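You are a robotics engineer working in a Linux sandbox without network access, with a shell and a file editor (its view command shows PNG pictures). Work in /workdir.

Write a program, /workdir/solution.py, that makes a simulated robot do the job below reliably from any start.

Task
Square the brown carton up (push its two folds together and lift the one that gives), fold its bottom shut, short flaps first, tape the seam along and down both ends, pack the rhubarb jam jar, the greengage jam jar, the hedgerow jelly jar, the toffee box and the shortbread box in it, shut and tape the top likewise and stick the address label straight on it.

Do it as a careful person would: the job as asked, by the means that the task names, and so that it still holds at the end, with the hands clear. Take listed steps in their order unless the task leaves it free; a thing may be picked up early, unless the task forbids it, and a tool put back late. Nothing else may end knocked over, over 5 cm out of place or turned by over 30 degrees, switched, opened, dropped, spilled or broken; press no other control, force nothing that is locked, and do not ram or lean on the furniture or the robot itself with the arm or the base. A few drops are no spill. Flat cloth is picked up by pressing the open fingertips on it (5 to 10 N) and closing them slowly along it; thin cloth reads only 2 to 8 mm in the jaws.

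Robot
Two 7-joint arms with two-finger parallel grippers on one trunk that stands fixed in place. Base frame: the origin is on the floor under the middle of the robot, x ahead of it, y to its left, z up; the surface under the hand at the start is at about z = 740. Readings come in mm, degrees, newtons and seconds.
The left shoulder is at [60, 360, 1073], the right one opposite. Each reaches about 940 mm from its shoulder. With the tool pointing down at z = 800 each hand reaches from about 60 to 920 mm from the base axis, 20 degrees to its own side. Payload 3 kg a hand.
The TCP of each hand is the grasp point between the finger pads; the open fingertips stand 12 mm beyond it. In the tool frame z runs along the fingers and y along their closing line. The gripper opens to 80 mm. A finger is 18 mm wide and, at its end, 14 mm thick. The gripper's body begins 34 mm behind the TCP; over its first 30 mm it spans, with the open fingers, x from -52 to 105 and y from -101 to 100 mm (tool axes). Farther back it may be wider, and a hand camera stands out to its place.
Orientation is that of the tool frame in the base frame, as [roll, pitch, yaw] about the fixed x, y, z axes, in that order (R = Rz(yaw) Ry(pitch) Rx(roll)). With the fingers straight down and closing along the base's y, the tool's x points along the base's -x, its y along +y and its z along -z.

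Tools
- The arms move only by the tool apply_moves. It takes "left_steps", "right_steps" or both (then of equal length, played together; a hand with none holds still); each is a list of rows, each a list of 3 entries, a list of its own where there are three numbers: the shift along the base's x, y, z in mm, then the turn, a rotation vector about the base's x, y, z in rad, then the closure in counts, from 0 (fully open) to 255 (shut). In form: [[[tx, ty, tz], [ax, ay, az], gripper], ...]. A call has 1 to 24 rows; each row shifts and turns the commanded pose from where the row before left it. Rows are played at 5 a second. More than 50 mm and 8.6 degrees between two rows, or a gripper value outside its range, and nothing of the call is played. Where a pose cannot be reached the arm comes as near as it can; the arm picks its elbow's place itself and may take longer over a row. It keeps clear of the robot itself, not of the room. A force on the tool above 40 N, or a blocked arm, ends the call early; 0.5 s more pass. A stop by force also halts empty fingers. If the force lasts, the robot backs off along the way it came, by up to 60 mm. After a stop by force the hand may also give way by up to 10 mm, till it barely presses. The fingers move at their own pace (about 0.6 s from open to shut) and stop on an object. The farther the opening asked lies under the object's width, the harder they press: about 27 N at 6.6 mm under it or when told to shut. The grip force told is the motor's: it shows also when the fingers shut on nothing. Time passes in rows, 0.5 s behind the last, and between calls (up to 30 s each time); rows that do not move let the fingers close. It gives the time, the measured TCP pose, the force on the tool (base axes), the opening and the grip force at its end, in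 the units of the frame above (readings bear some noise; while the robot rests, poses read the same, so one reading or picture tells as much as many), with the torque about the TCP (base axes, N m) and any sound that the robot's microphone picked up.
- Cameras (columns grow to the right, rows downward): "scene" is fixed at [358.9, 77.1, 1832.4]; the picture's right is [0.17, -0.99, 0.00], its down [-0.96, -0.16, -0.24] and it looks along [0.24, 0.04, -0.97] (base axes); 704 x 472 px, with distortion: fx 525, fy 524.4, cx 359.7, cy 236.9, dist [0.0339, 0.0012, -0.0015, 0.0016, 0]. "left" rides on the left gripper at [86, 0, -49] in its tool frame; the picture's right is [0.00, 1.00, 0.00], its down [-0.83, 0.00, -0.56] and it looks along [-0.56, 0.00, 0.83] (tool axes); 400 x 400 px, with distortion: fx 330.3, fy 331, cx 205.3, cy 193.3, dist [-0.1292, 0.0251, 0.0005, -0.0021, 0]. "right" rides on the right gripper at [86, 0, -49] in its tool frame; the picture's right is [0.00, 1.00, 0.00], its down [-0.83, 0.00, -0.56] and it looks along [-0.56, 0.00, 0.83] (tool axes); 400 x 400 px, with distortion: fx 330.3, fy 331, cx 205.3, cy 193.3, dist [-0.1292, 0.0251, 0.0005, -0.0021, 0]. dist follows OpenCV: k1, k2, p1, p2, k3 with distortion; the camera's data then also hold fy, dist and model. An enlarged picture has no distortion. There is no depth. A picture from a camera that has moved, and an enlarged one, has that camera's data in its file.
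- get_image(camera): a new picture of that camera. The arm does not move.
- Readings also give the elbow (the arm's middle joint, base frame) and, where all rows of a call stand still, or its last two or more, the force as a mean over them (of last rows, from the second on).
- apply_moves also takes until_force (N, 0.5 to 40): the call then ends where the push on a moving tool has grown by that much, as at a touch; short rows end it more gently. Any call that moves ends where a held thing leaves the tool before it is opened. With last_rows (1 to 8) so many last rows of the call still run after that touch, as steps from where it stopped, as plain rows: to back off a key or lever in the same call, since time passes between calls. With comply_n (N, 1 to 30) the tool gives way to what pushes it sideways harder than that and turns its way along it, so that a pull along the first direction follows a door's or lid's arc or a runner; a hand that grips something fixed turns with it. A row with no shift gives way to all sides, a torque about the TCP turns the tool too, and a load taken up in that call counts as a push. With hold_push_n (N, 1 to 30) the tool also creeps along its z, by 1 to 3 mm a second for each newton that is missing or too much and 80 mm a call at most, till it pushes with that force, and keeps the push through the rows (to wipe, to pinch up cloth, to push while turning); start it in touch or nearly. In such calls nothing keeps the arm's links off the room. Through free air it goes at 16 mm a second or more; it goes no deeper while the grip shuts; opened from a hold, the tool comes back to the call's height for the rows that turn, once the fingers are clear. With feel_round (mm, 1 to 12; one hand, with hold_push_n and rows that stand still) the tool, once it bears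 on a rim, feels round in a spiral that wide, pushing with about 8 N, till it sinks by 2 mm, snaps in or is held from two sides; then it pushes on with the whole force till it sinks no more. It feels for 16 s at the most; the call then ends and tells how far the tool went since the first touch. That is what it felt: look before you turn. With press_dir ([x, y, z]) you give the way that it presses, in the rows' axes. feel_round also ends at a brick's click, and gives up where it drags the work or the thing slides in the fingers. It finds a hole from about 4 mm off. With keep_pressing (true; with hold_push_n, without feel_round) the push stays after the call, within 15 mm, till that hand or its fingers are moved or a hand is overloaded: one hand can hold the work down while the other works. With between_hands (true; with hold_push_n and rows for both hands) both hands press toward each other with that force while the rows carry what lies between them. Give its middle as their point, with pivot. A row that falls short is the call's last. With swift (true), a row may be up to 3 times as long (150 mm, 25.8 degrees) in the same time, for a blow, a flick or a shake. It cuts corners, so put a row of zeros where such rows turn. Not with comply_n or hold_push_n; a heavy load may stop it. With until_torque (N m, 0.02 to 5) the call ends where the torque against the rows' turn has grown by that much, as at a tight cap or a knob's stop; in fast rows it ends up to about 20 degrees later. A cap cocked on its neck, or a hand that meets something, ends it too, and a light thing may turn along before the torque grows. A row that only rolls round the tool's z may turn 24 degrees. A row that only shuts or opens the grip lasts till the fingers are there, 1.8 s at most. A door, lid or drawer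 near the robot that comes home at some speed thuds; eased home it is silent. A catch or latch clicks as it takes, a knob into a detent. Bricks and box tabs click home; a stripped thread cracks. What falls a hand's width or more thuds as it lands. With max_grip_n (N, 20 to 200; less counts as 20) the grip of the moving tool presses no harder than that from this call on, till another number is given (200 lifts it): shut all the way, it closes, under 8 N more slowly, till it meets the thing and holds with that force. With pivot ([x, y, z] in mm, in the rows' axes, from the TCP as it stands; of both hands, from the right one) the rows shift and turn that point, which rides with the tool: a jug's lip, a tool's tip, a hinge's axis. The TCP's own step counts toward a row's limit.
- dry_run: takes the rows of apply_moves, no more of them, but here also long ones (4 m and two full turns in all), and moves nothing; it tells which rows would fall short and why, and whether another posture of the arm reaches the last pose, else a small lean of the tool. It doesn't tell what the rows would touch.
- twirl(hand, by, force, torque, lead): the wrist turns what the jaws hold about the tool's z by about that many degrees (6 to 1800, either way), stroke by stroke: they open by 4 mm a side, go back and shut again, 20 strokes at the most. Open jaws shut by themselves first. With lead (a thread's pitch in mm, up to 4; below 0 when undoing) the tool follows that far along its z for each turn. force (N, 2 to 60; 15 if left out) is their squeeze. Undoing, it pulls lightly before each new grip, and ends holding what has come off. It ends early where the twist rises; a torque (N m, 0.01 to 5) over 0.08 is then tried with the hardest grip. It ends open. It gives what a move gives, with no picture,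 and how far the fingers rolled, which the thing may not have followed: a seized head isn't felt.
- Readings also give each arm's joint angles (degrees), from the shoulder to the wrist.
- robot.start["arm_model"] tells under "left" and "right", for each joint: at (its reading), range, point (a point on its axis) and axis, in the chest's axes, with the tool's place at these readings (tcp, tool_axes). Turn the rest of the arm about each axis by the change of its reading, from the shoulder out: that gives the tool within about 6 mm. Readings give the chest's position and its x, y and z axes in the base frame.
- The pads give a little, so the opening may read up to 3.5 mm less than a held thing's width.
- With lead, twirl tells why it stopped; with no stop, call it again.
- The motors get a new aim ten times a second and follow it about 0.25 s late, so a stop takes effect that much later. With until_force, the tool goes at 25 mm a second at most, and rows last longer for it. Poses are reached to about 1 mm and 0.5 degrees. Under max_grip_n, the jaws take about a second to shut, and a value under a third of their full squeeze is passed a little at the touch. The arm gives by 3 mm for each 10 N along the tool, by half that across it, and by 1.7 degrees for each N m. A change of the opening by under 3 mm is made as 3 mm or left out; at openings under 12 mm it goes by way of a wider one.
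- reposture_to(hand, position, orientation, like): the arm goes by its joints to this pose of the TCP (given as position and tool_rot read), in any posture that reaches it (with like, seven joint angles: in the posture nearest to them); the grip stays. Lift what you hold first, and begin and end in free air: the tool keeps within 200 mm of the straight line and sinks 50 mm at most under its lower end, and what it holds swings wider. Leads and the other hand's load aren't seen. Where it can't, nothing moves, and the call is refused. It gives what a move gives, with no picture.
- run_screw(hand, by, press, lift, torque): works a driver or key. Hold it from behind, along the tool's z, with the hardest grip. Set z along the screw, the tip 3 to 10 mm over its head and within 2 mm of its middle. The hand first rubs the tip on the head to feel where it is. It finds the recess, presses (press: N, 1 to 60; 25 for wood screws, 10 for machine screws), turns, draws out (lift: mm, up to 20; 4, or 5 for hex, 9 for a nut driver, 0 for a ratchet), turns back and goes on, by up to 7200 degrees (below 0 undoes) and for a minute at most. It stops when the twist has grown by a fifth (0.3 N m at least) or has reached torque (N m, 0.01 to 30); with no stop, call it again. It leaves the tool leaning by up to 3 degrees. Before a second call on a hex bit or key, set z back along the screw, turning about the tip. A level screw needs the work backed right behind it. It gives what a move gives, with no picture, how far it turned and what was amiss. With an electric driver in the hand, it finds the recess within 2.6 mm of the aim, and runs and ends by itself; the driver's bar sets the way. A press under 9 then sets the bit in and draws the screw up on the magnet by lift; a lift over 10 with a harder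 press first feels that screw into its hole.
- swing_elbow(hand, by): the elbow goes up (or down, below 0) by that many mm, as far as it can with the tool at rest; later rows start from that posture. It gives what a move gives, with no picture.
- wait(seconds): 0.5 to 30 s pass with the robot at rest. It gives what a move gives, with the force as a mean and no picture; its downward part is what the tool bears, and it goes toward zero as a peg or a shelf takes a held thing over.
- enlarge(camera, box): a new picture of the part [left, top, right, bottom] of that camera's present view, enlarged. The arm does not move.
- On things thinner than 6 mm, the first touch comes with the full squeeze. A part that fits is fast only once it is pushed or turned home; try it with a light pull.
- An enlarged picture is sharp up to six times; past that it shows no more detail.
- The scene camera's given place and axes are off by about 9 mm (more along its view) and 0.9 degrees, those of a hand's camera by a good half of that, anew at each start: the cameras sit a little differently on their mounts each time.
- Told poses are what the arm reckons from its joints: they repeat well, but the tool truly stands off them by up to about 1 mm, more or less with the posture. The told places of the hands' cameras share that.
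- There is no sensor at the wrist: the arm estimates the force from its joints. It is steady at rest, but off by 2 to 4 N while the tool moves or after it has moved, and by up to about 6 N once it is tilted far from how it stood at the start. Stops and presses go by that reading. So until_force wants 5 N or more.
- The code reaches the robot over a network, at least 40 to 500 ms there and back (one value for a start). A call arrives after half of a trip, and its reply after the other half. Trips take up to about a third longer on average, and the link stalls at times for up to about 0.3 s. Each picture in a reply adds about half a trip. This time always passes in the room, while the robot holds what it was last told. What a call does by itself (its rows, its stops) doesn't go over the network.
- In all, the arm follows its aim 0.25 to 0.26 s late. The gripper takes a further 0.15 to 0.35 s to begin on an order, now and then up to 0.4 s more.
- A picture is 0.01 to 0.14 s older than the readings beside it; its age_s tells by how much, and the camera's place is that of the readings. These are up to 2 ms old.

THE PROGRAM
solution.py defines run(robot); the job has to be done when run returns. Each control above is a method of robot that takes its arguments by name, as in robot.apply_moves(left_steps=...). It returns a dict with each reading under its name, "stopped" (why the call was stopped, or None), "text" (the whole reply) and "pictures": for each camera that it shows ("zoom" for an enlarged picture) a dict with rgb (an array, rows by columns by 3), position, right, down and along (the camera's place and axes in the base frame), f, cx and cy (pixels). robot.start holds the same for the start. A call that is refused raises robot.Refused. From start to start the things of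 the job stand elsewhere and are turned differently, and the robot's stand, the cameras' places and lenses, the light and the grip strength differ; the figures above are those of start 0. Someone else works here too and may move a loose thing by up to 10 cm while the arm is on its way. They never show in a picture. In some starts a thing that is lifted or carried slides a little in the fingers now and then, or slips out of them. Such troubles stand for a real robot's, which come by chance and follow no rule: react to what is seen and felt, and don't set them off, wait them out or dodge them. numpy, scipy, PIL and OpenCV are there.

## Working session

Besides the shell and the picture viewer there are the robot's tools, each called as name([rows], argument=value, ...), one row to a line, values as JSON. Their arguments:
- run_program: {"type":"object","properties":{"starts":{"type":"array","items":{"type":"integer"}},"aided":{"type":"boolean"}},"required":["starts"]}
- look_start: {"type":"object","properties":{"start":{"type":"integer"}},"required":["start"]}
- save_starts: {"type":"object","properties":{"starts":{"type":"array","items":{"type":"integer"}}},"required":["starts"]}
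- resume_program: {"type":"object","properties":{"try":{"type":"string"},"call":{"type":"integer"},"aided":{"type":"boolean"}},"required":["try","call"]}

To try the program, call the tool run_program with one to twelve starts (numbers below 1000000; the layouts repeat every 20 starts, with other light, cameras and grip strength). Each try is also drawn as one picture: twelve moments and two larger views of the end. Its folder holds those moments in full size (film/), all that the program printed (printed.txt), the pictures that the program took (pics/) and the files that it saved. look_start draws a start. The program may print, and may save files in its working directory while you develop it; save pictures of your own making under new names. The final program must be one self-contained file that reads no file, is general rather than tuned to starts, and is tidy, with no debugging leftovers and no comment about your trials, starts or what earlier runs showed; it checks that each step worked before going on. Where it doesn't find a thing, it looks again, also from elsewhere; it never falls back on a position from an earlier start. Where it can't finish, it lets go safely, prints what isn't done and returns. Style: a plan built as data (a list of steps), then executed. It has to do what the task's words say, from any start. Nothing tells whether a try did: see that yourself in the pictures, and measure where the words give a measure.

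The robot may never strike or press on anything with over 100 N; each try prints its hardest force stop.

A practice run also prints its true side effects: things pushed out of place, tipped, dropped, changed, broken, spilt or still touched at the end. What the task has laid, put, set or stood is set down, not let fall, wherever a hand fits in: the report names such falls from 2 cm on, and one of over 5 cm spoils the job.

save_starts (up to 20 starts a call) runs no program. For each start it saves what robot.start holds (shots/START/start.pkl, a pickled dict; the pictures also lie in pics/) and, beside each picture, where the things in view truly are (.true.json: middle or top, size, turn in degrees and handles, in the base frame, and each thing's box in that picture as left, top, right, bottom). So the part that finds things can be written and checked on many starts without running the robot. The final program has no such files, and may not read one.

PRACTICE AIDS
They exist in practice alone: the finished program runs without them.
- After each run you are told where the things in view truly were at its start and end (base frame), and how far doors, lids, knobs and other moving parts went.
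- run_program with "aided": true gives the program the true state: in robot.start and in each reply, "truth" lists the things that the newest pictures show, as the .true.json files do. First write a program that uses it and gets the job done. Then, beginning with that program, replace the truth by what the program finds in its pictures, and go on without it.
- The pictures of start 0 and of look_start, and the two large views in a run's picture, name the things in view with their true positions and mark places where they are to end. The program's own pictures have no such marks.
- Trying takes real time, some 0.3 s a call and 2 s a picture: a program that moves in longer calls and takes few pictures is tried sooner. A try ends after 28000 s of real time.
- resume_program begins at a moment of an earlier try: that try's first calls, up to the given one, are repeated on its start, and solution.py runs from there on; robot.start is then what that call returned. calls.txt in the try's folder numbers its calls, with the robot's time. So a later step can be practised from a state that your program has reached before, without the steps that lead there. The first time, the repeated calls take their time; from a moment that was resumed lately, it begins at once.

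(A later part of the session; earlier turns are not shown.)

```bash
cd /workdir; cat src/55_goods.py src/80_plan.py src/9_dev.py
```

```text
# ------------------------------------------------------------------ the goods

GRIP_DEPTH = 7                              # how far under its top a good is taken
FLOOR = 7                                   # the carton's floor over the table
TILTS = (0, 15, -15, 25, -25)
SPREAD_FLAPS = (-28, -28, -84, -84)


def rim(good):
    return ring(good.half, [good.height]) if good.tint else border(good.half, good.width / 2, good.height, 8)


def obstacles(job, goods, carton=None, margin=15):
    """Points round the leaflet, on those of the goods that are on the table, and on the carton that stands open."""
    half = 210 + margin
    up, across = lattice(span(0, 300, 15), span(-half, half, 15)).T
    points = [world(job.leaflet, np.column_stack([up * cos(63) - margin, across, up * sin(63)])),
              world(job.leaflet, lattice(span(130, 200, 15), [-half, half], span(0, 270, 15)))]
    points += [world(job.goods[good.name], rim(good)) for good in goods if good.name in job.goods]
    if carton is not None:
        points.append(world(carton, np.vstack([border(120, 165, 112), border(158, 82, 175), border(120, 85, 50)])))
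    return np.vstack(points)


def others(good):
    return [other for other in GOODS if other is not good]


def later(good):
    """The goods that are packed after this one."""
    return GOODS[GOODS.index(good) + 1:]


def holding(good, place, R):
    """The pose of the hand round a good at a place."""
    ahead = unit(R[:, 0] * [1, 1, 0])
    return Pose(world(place, Z * (good.height - GRIP_DEPTH)) + good.offset * ahead, R, good.width + 18)


def grasps(good, place, points, tilts=TILTS, room=3):
    """All reachable grasps of a good at a place that keep this room to the points."""
    yaws = span(-180, 75, 15) if good.tint else place[2] + np.array([0, 180])
    poses = [holding(good, place, down(yaw) @ turn(Y, tilt)) for yaw in yaws for tilt in tilts]
    return [pose for pose in poses if reachable("left", pose, room) and reachable("left", backed(pose, 105), room)
            and clearance(pose, points) > room]


def choose_grasp(job, good, carton=None, liked=-45):
    """A grasp that is as upright as may be, roomy and near the liked yaw, or None; at a pinch, close to the leaflet."""
    for margin in (15, 5, -5, -20):
        points = obstacles(job, others(good), carton, margin)
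        poses = grasps(good, job.goods[good.name], points)
        if poses:
            return max(poses, key=lambda grasp: min(clearance(grasp, points), 12) - 400 * grasp.R[2, 2]
                       - abs(heading("left", grasp) - liked) / 200)
    return None


def carry(job, goal, points, load=None):
    """Take the left hand to the goal at the lowest height that leaves room all the way."""
    for height in span(80 if load else 140, 380, 15):
        way = job.arms.route("left", goal, height)[:3]
        poses = [Pose(a.p + (b.p - a.p) * k, (a if k < 0.5 else b).R, OPEN)
                 for a, b in zip(way, way[1:]) for k in span(0, 1, 1 / 16)]
        if min(clearance(pose, points, load) for pose in poses) > 14:
            break
    job.arms.travel(height, left=goal)


def inspect(job, good, carton=None, liked=-45):
    """Hover over a good till it is seen under the hand; returns the grasp and the picture."""
    taken = np.array([place[:2] for name, place in job.goods.items() if name != good.name]).reshape(-1, 1, 2)
    for _ in range(4):
        last, grasp = job.goods[good.name], choose_grasp(job, good, carton, liked)
        require(grasp, f"there is no room to take the {good.name}")
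        carry(job, backed(grasp, 105), obstacles(job, GOODS, carton))
        place, view = pinpoint(job, "left", good.name, good.shape, last,
                               lambda spots: spots[(apart(spots, taken) > 38).all(0)])
        job.goods[good.name] = place
        if apart(place, last) < 15 and abs(wrap(place[2] - last[2], 180)) < 15:
            return choose_grasp(job, good, carton, heading("left", grasp)) or grasp, view
    raise Trouble(f"the {good.name} does not stay in its place")


def jam_tint(view, place):
    """The colour of a jar's side just under its lid, as log(red / green) and log(green / blue)."""
    toward = view.origin[:2] - place[:2]
    angles, z = lattice(np.degrees(np.arctan2(toward[1], toward[0])) + span(-40, 40, 10), [40, 44, 48]).T
    pixels = view.project(world([*place[:2], 0], np.column_stack([25 * cos(angles), 25 * sin(angles), z])))
    logs = np.log(pick(view.image, pixels) + 4)
    return np.median(logs[:, :2] - logs[:, 1:], axis=0)


def name_goods(job, attempt):
    """Look at each good from close by and tell the jars apart by their jam."""
    job.arms.reposture("right", aside("right"))
    views = {good.name: inspect(job, good)[1] for good in GOODS}
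    jars = [good for good in GOODS if good.tint]
    seen = [(job.goods[good.name], jam_tint(views[good.name], job.goods[good.name])) for good in jars]
    best = min(itertools.permutations(seen),
               key=lambda order: sum(np.sum((tint - good.tint) ** 2) for good, (_, tint) in zip(jars, order)))
    job.goods.update({good.name: place for good, (place, _) in zip(jars, best)})


def take(job, good, grasp, points):
    """Close the left hand on a good."""
    arms = job.arms
    carry(job, backed(grasp, 45), points)
    try:
        arms.drive("left", [grasp], until_force=12)
        require(abs(arms.grip("left", SHUT) - good.width + 2) < 6, f"the {good.name} is not between the fingers")
    except Trouble:
        arms.drive("left", [opened(arms.aim["left"], grasp.opening), backed(grasp, 105)], step=15)
        raise
    job.held = Held("left", grasp, job.goods[good.name])


def bring(job, good, goal, points):
    carry(job, goal, points, (np.hypot(good.half + good.offset, good.width / 2), good.height - GRIP_DEPTH))
    if job.arms.measured("left").opening < good.width - 8:
        raise Slipped(f"the {good.name} has slipped out")


def in_the_way(job, points, margin=0):
    """Whether any of the points (last axis but one) lies where the carton or a hand will pass low."""
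    busy = False
    for spot, half, left in ((job.squaring_spot, 165, 215), (job.squaring_spot, 112, 318), (job.squaring_spot, 30, 355),
                             (job.taping_spot, 190, 150), (job.taping_spot, 125, 215)):
        busy |= (np.abs(points[..., 0] - spot[0]) < half + margin) & (points[..., 1] < spot[1] + left + margin)
    for k in span(0, 1, 0.2):
        seen = np.abs(local(job.carton + (job.squaring_spot - job.carton) * k, points))
        busy |= (seen[..., 0] < TUBE + 10 + margin) & (seen[..., 1] < 205 + margin)
    return busy.any(-1)


def must_move(job, good):
    """Whether a good stands in the way, or so that it cannot be taken when its turn comes."""
    place = job.goods[good.name]
    return (in_the_way(job, world(place, rim(good)))
            or not grasps(good, place, obstacles(job, later(good), job.taping_spot), [0]))


def parking_place(job, good, grasp):
    """The nearest free place that leaves every good a grasp for its turn, and the pose to set this one down."""
    here = job.goods[good.name]
    staying = [other for other in others(good) if not must_move(job, other)]
    needs = [grasps(other, job.goods[other.name], obstacles(job, staying))
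             for other in others(good) if other not in staying]
    needs += [grasps(other, job.goods[other.name],
                     obstacles(job, [one for one in later(other) if one is not good], job.taping_spot), [0])
              for other in staying if good in later(other)]
    now, then = obstacles(job, others(good)), obstacles(job, later(good), job.taping_spot)
    spots = lattice(span(job.front + 20, 880, 6), span(job.left_edge - 620, job.left_edge - 20, 6), [0])
    neighbours, places = cKDTree(now[:, :2]), []
    for yaw in [here[2]] if good.tint else [here[2], 0, 90]:
        rims = spots[:, None] + world((0, 0, yaw), rim(good))
        free = ((rims[..., 0] > job.front).all(1) & (rims[..., 1] < job.left_edge).all(1)
                & ~in_the_way(job, rims, 5) & (neighbours.query(rims[..., :2])[0].min(1) > 14))
        places += [spot + [0, 0, yaw] for spot in spots[free]]
    for place in sorted(places, key=lambda place: apart(place, here)):
        if (all(any(clearance(pose, world(place, rim(good))) > 8 for pose in need) for need in needs if need)
                and grasps(good, place, then, [0], 8)):
            for twist in (0, 45, -45, 90, -90, 135, -135, 180) if good.tint else place[2] - here[2] + span(0, 180, 180):
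                goal = holding(good, place, turn(Z, twist) @ grasp.R)
                if reachable("left", goal) and reachable("left", raised(goal, 150)) and clearance(goal, now) > 6:
                    return place, opened(goal, SHUT)
    raise Trouble(f"there is no free place for the {good.name}")


def set_aside(job, good):
    """Move a good to a parking place."""
    arms = job.arms
    grasp = inspect(job, good)[0]
    place, goal = parking_place(job, good, grasp)
    take(job, good, grasp, obstacles(job, GOODS))
    bring(job, good, moved(goal, 20 * Z), obstacles(job, others(good)))
    arms.set_down("left", moved(goal, Z / 2))
    job.goods[good.name], job.held = place, None
    arms.grip("left", grasp.opening)
    arms.drive("left", [backed(arms.aim["left"], 60)], step=20)
    inspect(job, good, liked=heading("left", goal))


def clear_work_spot(job, attempt):
    """Set aside the goods that stand where the carton and the hands will go, or that are hard to take."""
    for _ in range(3 * len(GOODS)):
        waiting = [good for good in GOODS if must_move(job, good)]
        if not waiting:
            return
        free = [good for good in GOODS if choose_grasp(job, good)]
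        require(free, "none of the goods can be taken")
        spots = np.array([job.goods[good.name] for good in waiting])
        set_aside(job, min(free, key=lambda good: (apart(spots, job.goods[good.name]).min(), -job.goods[good.name][1])))
    raise Trouble("the goods do not stay out of the way")


def slot_place(job, good):
    return np.array([*world(job.carton, [*good.slot, 0])[:2], job.carton[2]])


def pack(job, attempt, good):
    """Set a good down in its slot, with the hand's camera toward the middle of the carton."""
    arms = job.arms
    yaw = job.carton[2] - (180 if good.slot[0] < 0 else 0)
    take(job, good, inspect(job, good, job.carton, liked=yaw)[0], obstacles(job, GOODS, job.carton))
    goal = opened(holding(good, slot_place(job, good), down(yaw)), SHUT)
    bring(job, good, raised(goal, 200), obstacles(job, later(good), job.carton))
    with contextlib.suppress(Slipped):
        arms.drive("left", [raised(goal, 135)], step=20)
        arms.drive("left", [raised(goal, 72)], until_force=15)
    del job.goods[good.name]
    job.held = None
    arms.grip("left", good.width + 5)
    arms.drive("left", [raised(arms.aim["left"], 245)], step=20)
    arms.grip("left", OPEN)
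    view = arms.look("left")
    shape = good.shape._replace(on=good.shape.on + FLOOR * Z, off=good.shape.off + FLOOR * Z)
    require(search([view], shape, around(slot_place(job, good), 15, 3), [job.carton[2]])[1] > 0.3,
            f"the {good.name} is not in its slot")


# ------------------------------------------------------------------ the plan

def clear_hands(job, attempt=0):
    """Lift both hands away from the work."""
    job.arms.travel(330, **{hand: aside(hand) for hand in HANDS})


# tries: how often a step may fail; back: how many steps before it the work is then taken up again.
Step = namedtuple("Step", "name action tries arguments back", defaults=(3, (), 0))
PLAN = [Step("survey the table", survey),
        Step("calibrate the cameras", calibrate),
        Step("find the things", find_things),
        Step("tell the goods apart", name_goods),
        Step("clear the work spot", clear_work_spot, 10),
        Step("slide the carton to the work spot", slide_carton),
        Step("square the carton up", square_up),
        Step("stand it bottom up", stand_bottom_up),
        Step("fold the short bottom flaps", fold_short_bottom_flaps),
        Step("swing the seam into line", swing_carton),
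        Step("fold the long bottom flaps", fold_long_bottom_flaps),
        Step("tape the bottom", tape_seam, 6, [BOTTOM_UP]),
        Step("put the tape gun back", put_gun_back, 6, [BOTTOM_UP]),
        Step("check the bottom tape", check_tape, 3, [BOTTOM_UP], 2),
        Step("turn the carton upright", turn_upright),
        Step("spread the top flaps", spread_flaps),
        *(Step(f"pack the {good.name}", pack, 6, [good]) for good in GOODS),
        Step("fold the short top flaps", fold_short_top_flaps),
        Step("fold the long top flaps", fold_long_top_flaps),
        Step("tape the top", tape_seam, 6, [UPRIGHT]),
        Step("put the tape gun back", put_gun_back, 6, [UPRIGHT]),
        Step("check the top tape", check_tape, 3, [UPRIGHT], 2),
        Step("peel the label off", peel_label),
        Step("lay the label on", lay_label),
        Step("press the label down", press_label),
        Step("check the label", check_label, 2),
        Step("clear the hands", clear_hands)]


def free_hand(job, trouble):
    """After trouble, put a held thing back where it was taken, or note where it has fallen."""
    arms, (hand, pose, place), job.held = job.arms, job.held, None
    fallen = isinstance(trouble, Slipped) or arms.measured(hand).opening < 10
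    if fallen:
        place[:2] += (arms.aim[hand].p - pose.p)[:2]
    arms.drive(hand, [raised(arms.aim[hand], 330)], step=30)
    arms.reposture(hand, raised(pose, 300))
    if not fallen:
        arms.drive(hand, [opened(moved(pose, 40 * Z), SHUT)], step=30)
        arms.set_down(hand, moved(pose, Z))
    arms.grip(hand, pose.opening)
    arms.drive(hand, [raised(arms.aim[hand], 200)], step=20)


def perform(job, step, attempt):
    """Try a step once; returns whether it worked."""
    try:
        step.action(job, attempt, *step.arguments)
        return True
    except Trouble as trouble:
        print(f"{step.name}: {trouble}")
        if job.held:
            with contextlib.suppress(Trouble):
                free_hand(job, trouble)
        return False


def run(robot):
    job, index, failures = Job(robot), 0, [0] * len(PLAN)
    while index < len(PLAN):
        step = PLAN[index]
        if perform(job, step, failures[index]):
            index += 1
            continue
        failures[index] += 1
        if failures[index] == step.tries:
            with contextlib.suppress(Trouble):
                clear_hands(job)
            print("Not done: " + "; ".join(step.name for step in PLAN[index:]))
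            return
        index -= step.back
    print("The carton is packed, taped and labelled.")
import pickle, os, sys, traceback, copy, time
np.set_printoptions(precision=1, suppress=True, linewidth=200)
OPT = dict(a.split('=') for a in DEV_ARGS if '=' in a)
LOG = open('log.txt', 'w', buffering=1)
def log(*a): LOG.write(" ".join(map(str, a)) + "\n")
def f0(v): return ','.join(f'{x:.0f}' for x in v)
class Spy:
    def __init__(s, robot, n):
        s._r = robot; s.n = n; s.start = robot.start; s.Refused = robot.Refused; s.T = {}; s.seen = {}; s.note(robot.start); s.step = ''
    def note(s, r):
        s.now = {t['name'].replace('brown carton ', ''): t for t in r.get('truth') or []}
        for k, t in s.now.items():
            if 'centre' in t and 'now' not in t and k != 'brown carton' and k in s.T and min(r.get(h + '_grasp_force', 0) * -1 for h in HANDS) > -8 and np.linalg.norm(np.subtract(t['centre'], s.T[k]['centre'])) > 6: log('   moved', k, f0(s.T[k]['centre']), '->', f0(t['centre']), 't%.0f' % t['tilt'], 'seen', s.seen[k])
        s.T.update(s.now)
        for k in s.now: s.seen[k] = s.n
    def state(s):
        ab = {'back': 'B', 'front': 'F', 'left': 'L', 'right': 'R', 'bottom': 'b', 'top': 't', 'flap': '', 'wall': 'w'}
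        c = s.now.get('brown carton')
        return (f"({f0(c['centre'])} y{c['yaw']:.1f} t{c['tilt']:.0f}) " if c else '') + ' '.join(f"{''.join(ab.get(w, w) for w in n.split())}{v['now']:.0f}" for n, v in sorted(s.now.items()) if 'now' in v and abs(v['now']) > 2)
    def __getattr__(s, name):
        def call(**kw):
            s.n += 1
            try: r = getattr(s._r, name)(**kw)
            except s._r.Refused as e:
                log(s.n, name, 'REFUSED', e); raise
            s.note(r)
            if 'left_position' in r and name != 'get_image':
                fr = [f for f in traceback.extract_stack()[:-1] if f.name not in ('call', 'play', 'move', 'drive', 'both', 'grip', 'travel', 'reposture', 'wait', 'roll')][-1]
                o = f'{s.n} {fr.name}:{fr.lineno} {name[:4]}'
                for h in HANDS:
                    if h + '_steps' in kw or kw.get('hand') == h:
                        o += f" |{h[0]} {f0(r[h + '_position'] - TABLE)} F{f0(r[h + '_ft_force'])} w{r[h + '_grip_width']:.0f} q{f0(r[h + '_joint angles'])}"
                        if r[h + '_grasp_force'] > 8:
                            R = Rotation.from_euler('xyz', r[h + '_tool_rot'], True).as_matrix()
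                            for k, t in ((k, t) for k, t in s.now.items() if 'centre' in t):
                                d = (np.array(t['centre']) - r[h + '_position']) @ R
                                if 'now' not in t and k != 'brown carton' and np.linalg.norm(d) < 62: o += f" <{k[:4]} {f0(d)} t{t['tilt']:.0f}>"
                log(o, s.state(), [l for l in r['text'].splitlines() if not l.startswith(('left_', 'right_', 'chest', 'truth', 'clock', 'pictures', 'stopped', 'left joints', 'right joints'))] or '', r['stopped'] or '')
            return r
        return call
_look = Arms.look
def look(self, hand):
    v = _look(self, hand); spy = self.robot; os.makedirs('views', exist_ok=True)
    pickle.dump((hand, self.reading['pictures'][hand], tuple(self.measured(hand)), self.gains[hand], dict(self.mount_error), dict(spy.T), dict(spy.seen), spy.step), open(f'views/{spy.n:03d}.pkl', 'wb'))
    return v
Arms.look = look
_fit = fit
def fit(views, shape, guess, *a, **k):
    v, q = _fit(views, shape, guess, *a, **k); log('   fit', shape.colour, np.array(guess), '->', v, (q * 100).round().astype(int)); return v, q
_loc = locate_carton
def locate_carton(job, shape, extras=(), hands=HANDS, proper=None, complaint='the carton is not as it should be'):
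    def spy():
        if not proper: return True
        def prof(f, e, a):
            if e == 'return' and f.f_code.co_name == 'proper': log('   flaps', extras, np.array(f.f_locals['changes']))
        sys.setprofile(prof)
        try: return proper()
        finally: sys.setprofile(None)
    return _loc(job, shape, extras, hands, spy, complaint)
_req = require
def require(c, complaint):
    fr = sys._getframe(1)
    if fr.f_code.co_name == 'check_tape': log('   tape', (fr.f_locals['contrast'] * 100).round().astype(int))
    _req(c, complaint)
_perform, _Job, _run = perform, Job, run
def perform(job, step, attempt):
    spy = job.arms.robot; i = [s.name + str(s.arguments) for s in ALL].index(step.name + str(step.arguments))
    if i >= int(OPT.get('until', 99)): raise StopIteration
    state = {k: v for k, v in job.__dict__.items() if k not in ('arms', 'views')}
    state['anchor'] = job.anchor and tuple(job.anchor); state['held'] = job.held and (job.held[0], tuple(job.held[1]), job.held[2])
    if not attempt: pickle.dump((spy.n, state, dict(aim={h: tuple(p) for h, p in job.arms.aim.items()}, gains=job.arms.gains, mount_error=job.arms.mount_error)), open(f'state{i}.pkl', 'wb'))
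    spy.step = i; log(f'== {i} {step.name} @{spy.n} t={job.arms.reading["clock"]:.0f}', 'AGAIN' if attempt else '')
    ok = _perform(job, step, attempt)
    log('   est', job.carton, 'goods', {k[:4]: (v[:2] - spy.T[k]['centre'][:2]).round().tolist() for k, v in job.goods.items() if k in spy.T})
    return ok
ALL = list(PLAN)
def Job(robot):
    first, n = 0, 0
    if 'from' in OPT:
        src, first = OPT['from'].split(':'); first = int(first)
        n, state, armstate = pickle.load(open(f'/workdir/runs/{src}/state{first}.pkl', 'rb'))
    job = _Job(Spy(robot, n))
    if 'from' in OPT:
        job.__dict__.update(state); aim = armstate.pop('aim'); job.arms.__dict__.update(armstate); job.arms.aim = {h: Pose(*p) for h, p in aim.items()}
        job.anchor = job.anchor and Pose(*job.anchor); job.held = job.held and Held(job.held[0], Pose(*job.held[1]), job.held[2])
    PLAN[:] = [s._replace(tries=min(s.tries, int(OPT.get('tries', 99)))) if s.tries <= 3 else s for s in ALL[first:]]
    return job
_print = print
def print(s): log('!!', s); _print(s[:110])
def run(robot):
    try: _run(robot)
    except StopIteration: _print('stopped')
    except Exception: _print(traceback.format_exc()[-600:])
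```

```bash
cd /workdir; cat src/60_carton.py
```

```text
# ------------------------------------------------------------------ shaping and turning the carton

CREASE_TIME = 30                            # how long a fold is held so that it takes a set
FOLD_FORCE = 33                             # how hard the flat carton's folds are pushed together
ARM_STIFFNESS = 2.4                         # sideways, in N per mm


def near(a, b, distance, angle):
    return apart(a, b) < distance and abs(wrap(a[2] - b[2], 180)) < angle


def slide_carton(job, attempt):
    """Drag the flat carton under the fingertips of both hands to where both folds can be reached."""
    arms = job.arms

    def pad(side, press):
        return Pose(np.array([0, 125 * side, 23.2 - 1.2 * side - press]), down(-90 * side), OPEN)

    for _ in range(4):
        locate_carton(job, flat_carton())
        job.carton[2] = wrap(job.carton[2], 180)
        if near(job.carton, job.squaring_spot, 10, 3):
            return
        arms.travel(200, job.carton, **{hand: pad(SIDE[hand], -25) for hand in HANDS})
        arms.both(job.carton, pad, [4.5], step=7, rest=2)
        off_the_gun = job.carton + [0, np.clip(job.squaring_spot[1] - job.carton[1], 0, 25), 0]
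        places = [off_the_gun + (job.squaring_spot - off_the_gun) * k for k in span(0, 1, 0.25)]
        arms.move((0, 0, 0), *([at(place, pad(SIDE[hand], 4.5)) for place in places] for hand in HANDS), step=10, sweep=2)
        job.carton = job.squaring_spot.copy()
    raise Trouble("the flat carton does not slide to its spot")


def fence(y, z, lean=0):
    """The left fingertips, spread along the fold, with their inner edge at y, z."""
    R = frame([0, -sin(lean), -cos(lean)], x=Y)
    return Pose([0, y, z] - R @ [-9, 0, 12], R, 55)


def hook(y, z, lean=11):
    """The right hand's outer fingertip at y, z; the inner one rides on top of the carton."""
    R = turn(X, lean) @ down()
    return Pose([0, y, z] - R @ [0, -40, 12], R, OPEN)


def on_top(angle, gap):
    return hook(-OUTER_L - 160 * cos(angle), 7 + 160 * sin(angle) + gap, 0)


def overbend(job, angle):
    """Drag the upper wall well past square, let the folds set there and bring it back."""
    arms = job.arms
    arms.drive("right", [on_top(a, -2) for a in span(angle, 129, 6)], job.carton, step=8, sweep=2)
    arms.wait(CREASE_TIME)
    arms.drive("right", [on_top(a, -1) for a in span(129, 80, 7)] + [on_top(80, 15)], job.carton, step=8)
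    job.carton = np.array([*world(job.carton, -15 * Y)[:2], job.carton[2]])


def square_up(job, attempt):
    """Push the two folds together, lift the right one as it gives and set the folds square."""
    arms = job.arms

    def pinch():
        return (arms.force("left")[1] - arms.force("right")[1]) / 2

    def opening(side, angle):
        squeeze = depth * np.interp(angle, [10, 16, 30], [1, 0.55, 0.22]) - CARD * sin(angle)
        lean = np.interp(angle, [25, 80], [0, 35])
        if side > 0:
            return fence(115 - squeeze, 1 + 18 * sin(lean), lean)
        return hook(-115 - 160 * cos(angle) + squeeze, 160 * sin(angle) - 1.9)

    if attempt:
        arms.move(**{hand: [moved(arms.aim[hand], 25 * SIDE[hand] * Y)] for hand in HANDS}, step=6)
        slide_carton(job, 0)
    wall = np.array([*world(job.carton, 80 * Y)[:2], job.carton[2]])
    arms.travel(200, wall, left=fence(127, 100), right=hook(-287, 100))
    arms.move(wall, [fence(123, 30), fence(123, 3.5)], [hook(-284, 30), hook(-284, 6.2)], step=10, until_force=15)
    arms.move(wall, [fence(123, 1), fence(106, 1)], [hook(-284, 3.7), hook(-266, 3.7)], step=5, rest=3)
    require(pinch() > 10, "the fingers have missed the folds")
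    depth = 9 + (FOLD_FORCE - pinch()) / ARM_STIFFNESS
    for _ in range(6):
        arms.both(wall, opening, (2, 2, 2, 3, 4, 6, 8, 10, 13, 16, 20, 25, 30, 36), step=10, rest=3)
        if pinch() < 13:
            break
        arms.both(wall, opening, (30, 25, 20, 16, 13, 10, 8, 6, 4, 2), step=10)
    else:
        raise Trouble("neither fold gives")
    arms.both(wall, opening, (45, 52, 60, 68, 75, 82, 86), step=10)
    arms.drive("left", [moved(opening(1, 86), 10 * Z)], wall, step=5)
    wall[1] -= 80                           # the open carton is narrower: bring it within the right hand's reach
    arms.move(wall, [moved(opening(1, 86), 10 * Z)], [opening(-1, 86)], step=8)
    arms.drive("right", [hook(-OUTER_L - 160 * cos(88), 150)], wall, step=4)
    arms.drive("left", [fence(135, 30, 35), fence(175, 140, 35), fence(260, 260)], wall)
    job.carton = np.array([*world(wall, 5 * Y)[:2], wall[2]])
    overbend(job, 90)
    for _ in range(3):
        angle = locate_carton(job, lying_tube(), [85])[0]
        if angle > 78:
            job.carton[:2] = world(job.carton, -0.7 * HALF_W * cos(angle) * Y)[:2]
            return
        arms.travel(240, job.carton, right=on_top(angle - 3, 10))
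        overbend(job, angle - 3)
    raise Trouble("the carton does not stay square")


def turn_over(job, sweep, outside, squeeze, opening, offset, leans, reach):
    """Squeeze the carton between the fingertips of both hands, turn it about y and set it down.

    outside is half its size between the hands, offset the height of the touch over the turning
    axis, and reach its extent from that axis: ahead, below and above.
    """
    arms = job.arms

    def press(side, state):
        angle, half, lift = state
        rolled, lean = turn(Y, angle), np.interp(angle, [0, sweep], leans)
        height = reach[0] * abs(sin(angle)) + max(reach[1] * cos(angle), -reach[2] * cos(angle))
        closing = side * rolled @ X
        R = turn(closing, -lean) @ frame(-side * Y, y=closing)
        touch = Z * (height + lift) + rolled @ [0, side * (half + 9 * abs(sin(lean))), offset]
        return Pose(touch - 12 * R[:, 2], R, opening)

    ready = {hand: Pose(np.array([0, SIDE[hand] * (outside + 80), 320.0]), down(-90 * SIDE[hand]), opening)
             for hand in HANDS}
    arms.travel(320, job.carton, **ready)
    wide, tight = outside + 16, outside - squeeze
    arms.both(job.carton, press, [(0, wide + 10, 130), (0, wide, 20)])
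    arms.both(job.carton, press, [(0, wide, 0), (0, tight, 0)], step=5, rest=3)
    arms.both(job.carton, press, [(0, tight, 15)], step=5, rest=1)
    arms.both(job.carton, press, [(angle, tight, 15) for angle in span(15, sweep, 15)])
    arms.both(job.carton, press, [(sweep, tight, 0)], step=5, rest=2)
    arms.both(job.carton, press, [(sweep, outside + 4, 0), (sweep, outside + 6, 20)], step=8)
    arms.both(job.carton, press, [(sweep, wide, 60), (sweep, wide + 25, 170)])
    arms.move(job.carton, *([opened(ready[hand], OPEN)] for hand in HANDS))


def expect_flaps(job, hinge, angles, complaint, tolerance=20, hands=HANDS):
    """Find the standing carton and check that its flaps stand at about these angles."""
    shape = standing_carton(hinge, angles)

    def match(flap, change):
        solids = shape.solids(*(angles + change * np.eye(4)[flap]))
        return coverage(job.views, "card", [world(job.carton, solid) for solid in solids]) - 6 * abs(change)

    def proper():
        changes = [max(span(-120, 120, 5), key=lambda change: match(flap, change)) for flap in range(4)]
        return np.abs(np.minimum(np.add(angles, changes), 90) - angles).max() <= tolerance

    locate_carton(job, shape, angles, hands, proper, complaint)


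def stand_bottom_up(job, attempt):
    """Stand the open tube on its far end, so that the bottom flaps point up."""
    if attempt:
        locate_carton(job, lying_tube(), [87])
    turn_over(job, 90, OUTER_L, 4.5, 50, 35, (-10, 0), (TUBE, OUTER_W, OUTER_W))
    job.carton[2] += 90
    expect_flaps(job, BOTTOM_UP, (0, 0, 0, 0), "the carton does not stand open on its end")


def on_flap(out, half, hinge, angle, reach, face=1):
    """A point on a flap's outer (1) or inner (-1) face, and the normal of that face."""
    normal = face * (out * cos(angle) + Z * sin(angle))
    return out * half + Z * hinge + reach * (Z * cos(angle) - out * sin(angle)) + normal * CARD / 2, normal


def flap_pose(out, half, hinge, angle, reach, lean, face=1, shift=0):
    """Both fingertips on a flap, spread along its hinge, the hand leaning outward."""
    point, normal = on_flap(out, half, hinge, angle, reach, face)
    along = np.cross(Z, out)
    R = turn(along, lean) @ frame(-Z, x=out)
    return Pose(point + along * shift + normal * 9 * abs(normal @ R[:, 0]) - 12 * R[:, 2], R, OPEN)


def fold_short_bottom_flaps(job, attempt):
    """Both hands bend the short flaps far in at once, so that the light carton stays put."""
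    arms = job.arms

    def pushing(side, angle):
        R = turn(Y, 10 * side) @ down(-90)
        point = on_flap(side * X, HALF_L, BOTTOM_UP - SHORT_DROP, angle, 48)[0] - 30 * Y
        return Pose(point - R @ [0, -54 * side, 12], R, OPEN)

    arms.travel(330, job.carton, **{hand: moved(pushing(SIDE[hand], -15), 70 * Z) for hand in HANDS})
    arms.both(job.carton, pushing, [-15, *span(0, 130, 13)], step=10)
    arms.wait(CREASE_TIME)
    arms.both(job.carton, pushing, [110, 90, 70, 50], step=10)
    expect_flaps(job, BOTTOM_UP, (85, 85, 0, 0), "the short bottom flaps do not stay folded")


def swing_carton(job, attempt):
    """Take the carton by one long flap and slide it round till the seam runs away from the robot."""
    arms = job.arms
    pinch = Pose(np.array([0, -HALF_W, BOTTOM_UP + 66]), down(-180), 40)
    arms.travel(360, left=at(job.carton, moved(pinch, 60 * Z)), right=aside("right"))
    arms.drive("left", [pinch], job.carton, until_force=10)
    require(arms.grip("left", SHUT) < 8, "the flap is not between the fingers")
    places = [job.carton + (job.taping_spot - job.carton) * k for k in span(0, 1, 1 / 8)]
    arms.drive("left", [at(place, opened(pinch, SHUT)) for place in places], step=15, sweep=4)
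    arms.grip("left", 40)
    job.carton = job.taping_spot.copy()
    expect_flaps(job, BOTTOM_UP, (85, 85, 0, 0), "the flaps have sprung open")
    require(near(job.carton, job.taping_spot, 12, 5), "the carton is not on its spot")


def astride(height, x=-85, opening=50):
    """The left fingertips on both long flaps, one on either side of the seam."""
    return Pose(np.array([x, 0, height + 12.0]), down(), opening)


def hold_shut(job, hinge, step):
    """Press the left hand astride the seam, or press again where it already stands."""
    arms = job.arms
    job.anchor = job.anchor or at(job.carton, astride(hinge - 5.5))
    arms.drive("left", [job.anchor], step=step, rest=2)
    require(arms.force("left")[2] > 5 and arms.measured("left").p[2] < hinge + 22, "the long flaps do not lie shut")


def fold_long_bottom_flaps(job, attempt):
    """Crease both long flaps down over the short ones and keep them shut with the left hand."""
    arms = job.arms

    def pushing(side, angle):
        return flap_pose(side * Y, HALF_W, BOTTOM_UP, angle, 58, 27)

    arms.travel(340, job.carton, **{hand: moved(pushing(SIDE[hand], -20), 70 * Z) for hand in HANDS})
    arms.both(job.carton, pushing, [-20, *span(0, 88, 15)], step=10)
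    arms.wait(CREASE_TIME)
    arms.both(job.carton, pushing, [70, 50, 30], step=10)
    arms.move(job.carton, [moved(pushing(1, 30), [0, 30, 70])], [moved(pushing(-1, 30), [0, -60, 70])])
    arms.travel(BOTTOM_UP + 110, job.carton, left=astride(BOTTOM_UP + 65),
                right=Pose(np.array([0, -300, 330.0]), down(70), OPEN))
    hold_shut(job, BOTTOM_UP, 6)


def turn_upright(job, attempt):
    turn_over(job, 180, OUTER_W, 6.5, OPEN, -28, (-12, 12), (OUTER_L, TUBE, 53))
    expect_flaps(job, UPRIGHT, (0, 0, 0, 0), "the carton does not stand upright and open")


def spread_flaps(job, attempt):
    """Bend all four top flaps outward, two opposite ones at a time, to make room for the hand."""
    arms = job.arms

    def long(side, angle):
        return flap_pose(side * Y, HALF_W, UPRIGHT, angle, 60, np.interp(-angle, [90, 141], [8, 15]), face=-1)

    def short(side, angle):
        return flap_pose(side * X, HALF_L, UPRIGHT - SHORT_DROP, angle, 60, 3 if side > 0 else 8, face=-1)

    arms.travel(260, job.carton, **{hand: moved(long(SIDE[hand], 12), 60 * Z) for hand in HANDS})
    arms.both(job.carton, long, [12, *span(0, -141, 14)], step=12)
    arms.wait(CREASE_TIME)
    arms.both(job.carton, long, [-120, -100, -80, -60], step=12)
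    arms.travel(280, job.carton, left=Pose(np.array([135, 140, 280.0]), down(-135), OPEN),
                right=Pose(np.array([-115, -140, 280.0]), down(45), OPEN))
    arms.move(job.carton, *([moved(short(SIDE[hand], 15), 110 * Z), moved(short(SIDE[hand], 15), 30 * Z)]
                            for hand in HANDS))
    arms.both(job.carton, short, [*span(15, -60, 15), -40, -20, 0], step=12)
    arms.travel(280, job.carton, left=Pose(np.array([70, 200, 300.0]), down(-100), OPEN),
                right=Pose(np.array([-90, -200, 300.0]), down(45), OPEN))
    expect_flaps(job, UPRIGHT, SPREAD_FLAPS, "the top flaps do not stay spread", 15)
    arms.reposture("right", aside("right"))


def fold_short_top_flaps(job, attempt):
    """The left hand hooks each short flap in; the weight of the goods keeps the carton in place."""
    arms = job.arms
    expect_flaps(job, UPRIGHT, SPREAD_FLAPS, "the top flaps are not as they were left", 25)
    for out in (X, -X):
        def hooking(angle):
            point = on_flap(out, HALF_L, UPRIGHT - SHORT_DROP, angle, np.interp(angle, [0, 60, 108], [68, 58, 42]))[0]
            return Pose(point - out * np.interp(angle, [85, 95], [40, 54]) + 12 * Z, down(-90), OPEN)

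        arms.travel(240, job.carton, left=moved(hooking(-44), 50 * Z), right=Pose(np.array([-60, -330, 300.0]), down(80), OPEN))
        arms.drive("left", [hooking(angle) for angle in (-44, *span(-30, 90, 15), 100, 110)], job.carton, step=12)
        arms.wait(CREASE_TIME)
        arms.drive("left", [hooking(angle) for angle in (90, 70, 50)], job.carton, step=20)
    expect_flaps(job, UPRIGHT, (65, 65, -84, -84), "the short top flaps do not stay folded")


def fold_long_top_flaps(job, attempt):
    """Fold the right flap over the held short ones, then the left flap, and keep both shut with the left hand."""
    arms, carton = job.arms, job.carton

    def lifting(side, angle):
        lean = np.interp(angle, [-80, -20], [45, 30] if side > 0 else [40, 50])
        return flap_pose(side * Y, HALF_W, UPRIGHT, angle, np.interp(angle, [-60, 0], [68, 58]), lean, shift=-40 * side)

    def under(side):
        start = lifting(side, -99)
        return [moved(start, [0, 28 * side, 110]), moved(start, [0, 28 * side, 0]), start]

    def closing(angle):
        point = on_flap(Y, HALF_W, UPRIGHT, angle, np.interp(angle, [45, 90], [55, 42]))[0]
        return Pose(point + [-85, -40, 12], down(), OPEN)

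    hold = Pose(np.array([0, 45, UPRIGHT + 7.5]), down(-90), OPEN)
    arms.travel(240, carton, left=moved(hold, 50 * Z), right=under(-1)[0])
    arms.move(carton, [hold], under(-1)[1:2], step=10, rest=2)
    arms.drive("right", [lifting(-1, angle) for angle in (-99, *span(-90, 60, 15))], carton, step=12)
    arms.move(carton, [moved(hold, [0, 20, 64]), *under(1)], [lifting(-1, angle) for angle in (60, 75, 94)], step=20)
    arms.drive("left", [lifting(1, angle) for angle in span(-90, 90, 15)], carton, step=12)
    arms.drive("left", [*(lifting(1, angle) for angle in (60, 30, 0)), moved(lifting(1, 0), [0, 60, 40]),
                        moved(closing(0), [0, 100, 45]), moved(closing(0), 45 * Z), closing(0)], carton, step=20)
    arms.drive("left", [closing(angle) for angle in span(0, 90, 15)], carton, step=10, rest=2)
    arms.grip("left", 50)
    hold_shut(job, UPRIGHT, 3)
    arms.drive("right", [moved(lifting(-1, 90), [0, -30, 80]), Pose(np.array([-30, -300, 310.0]), down(90), OPEN)], carton)
```

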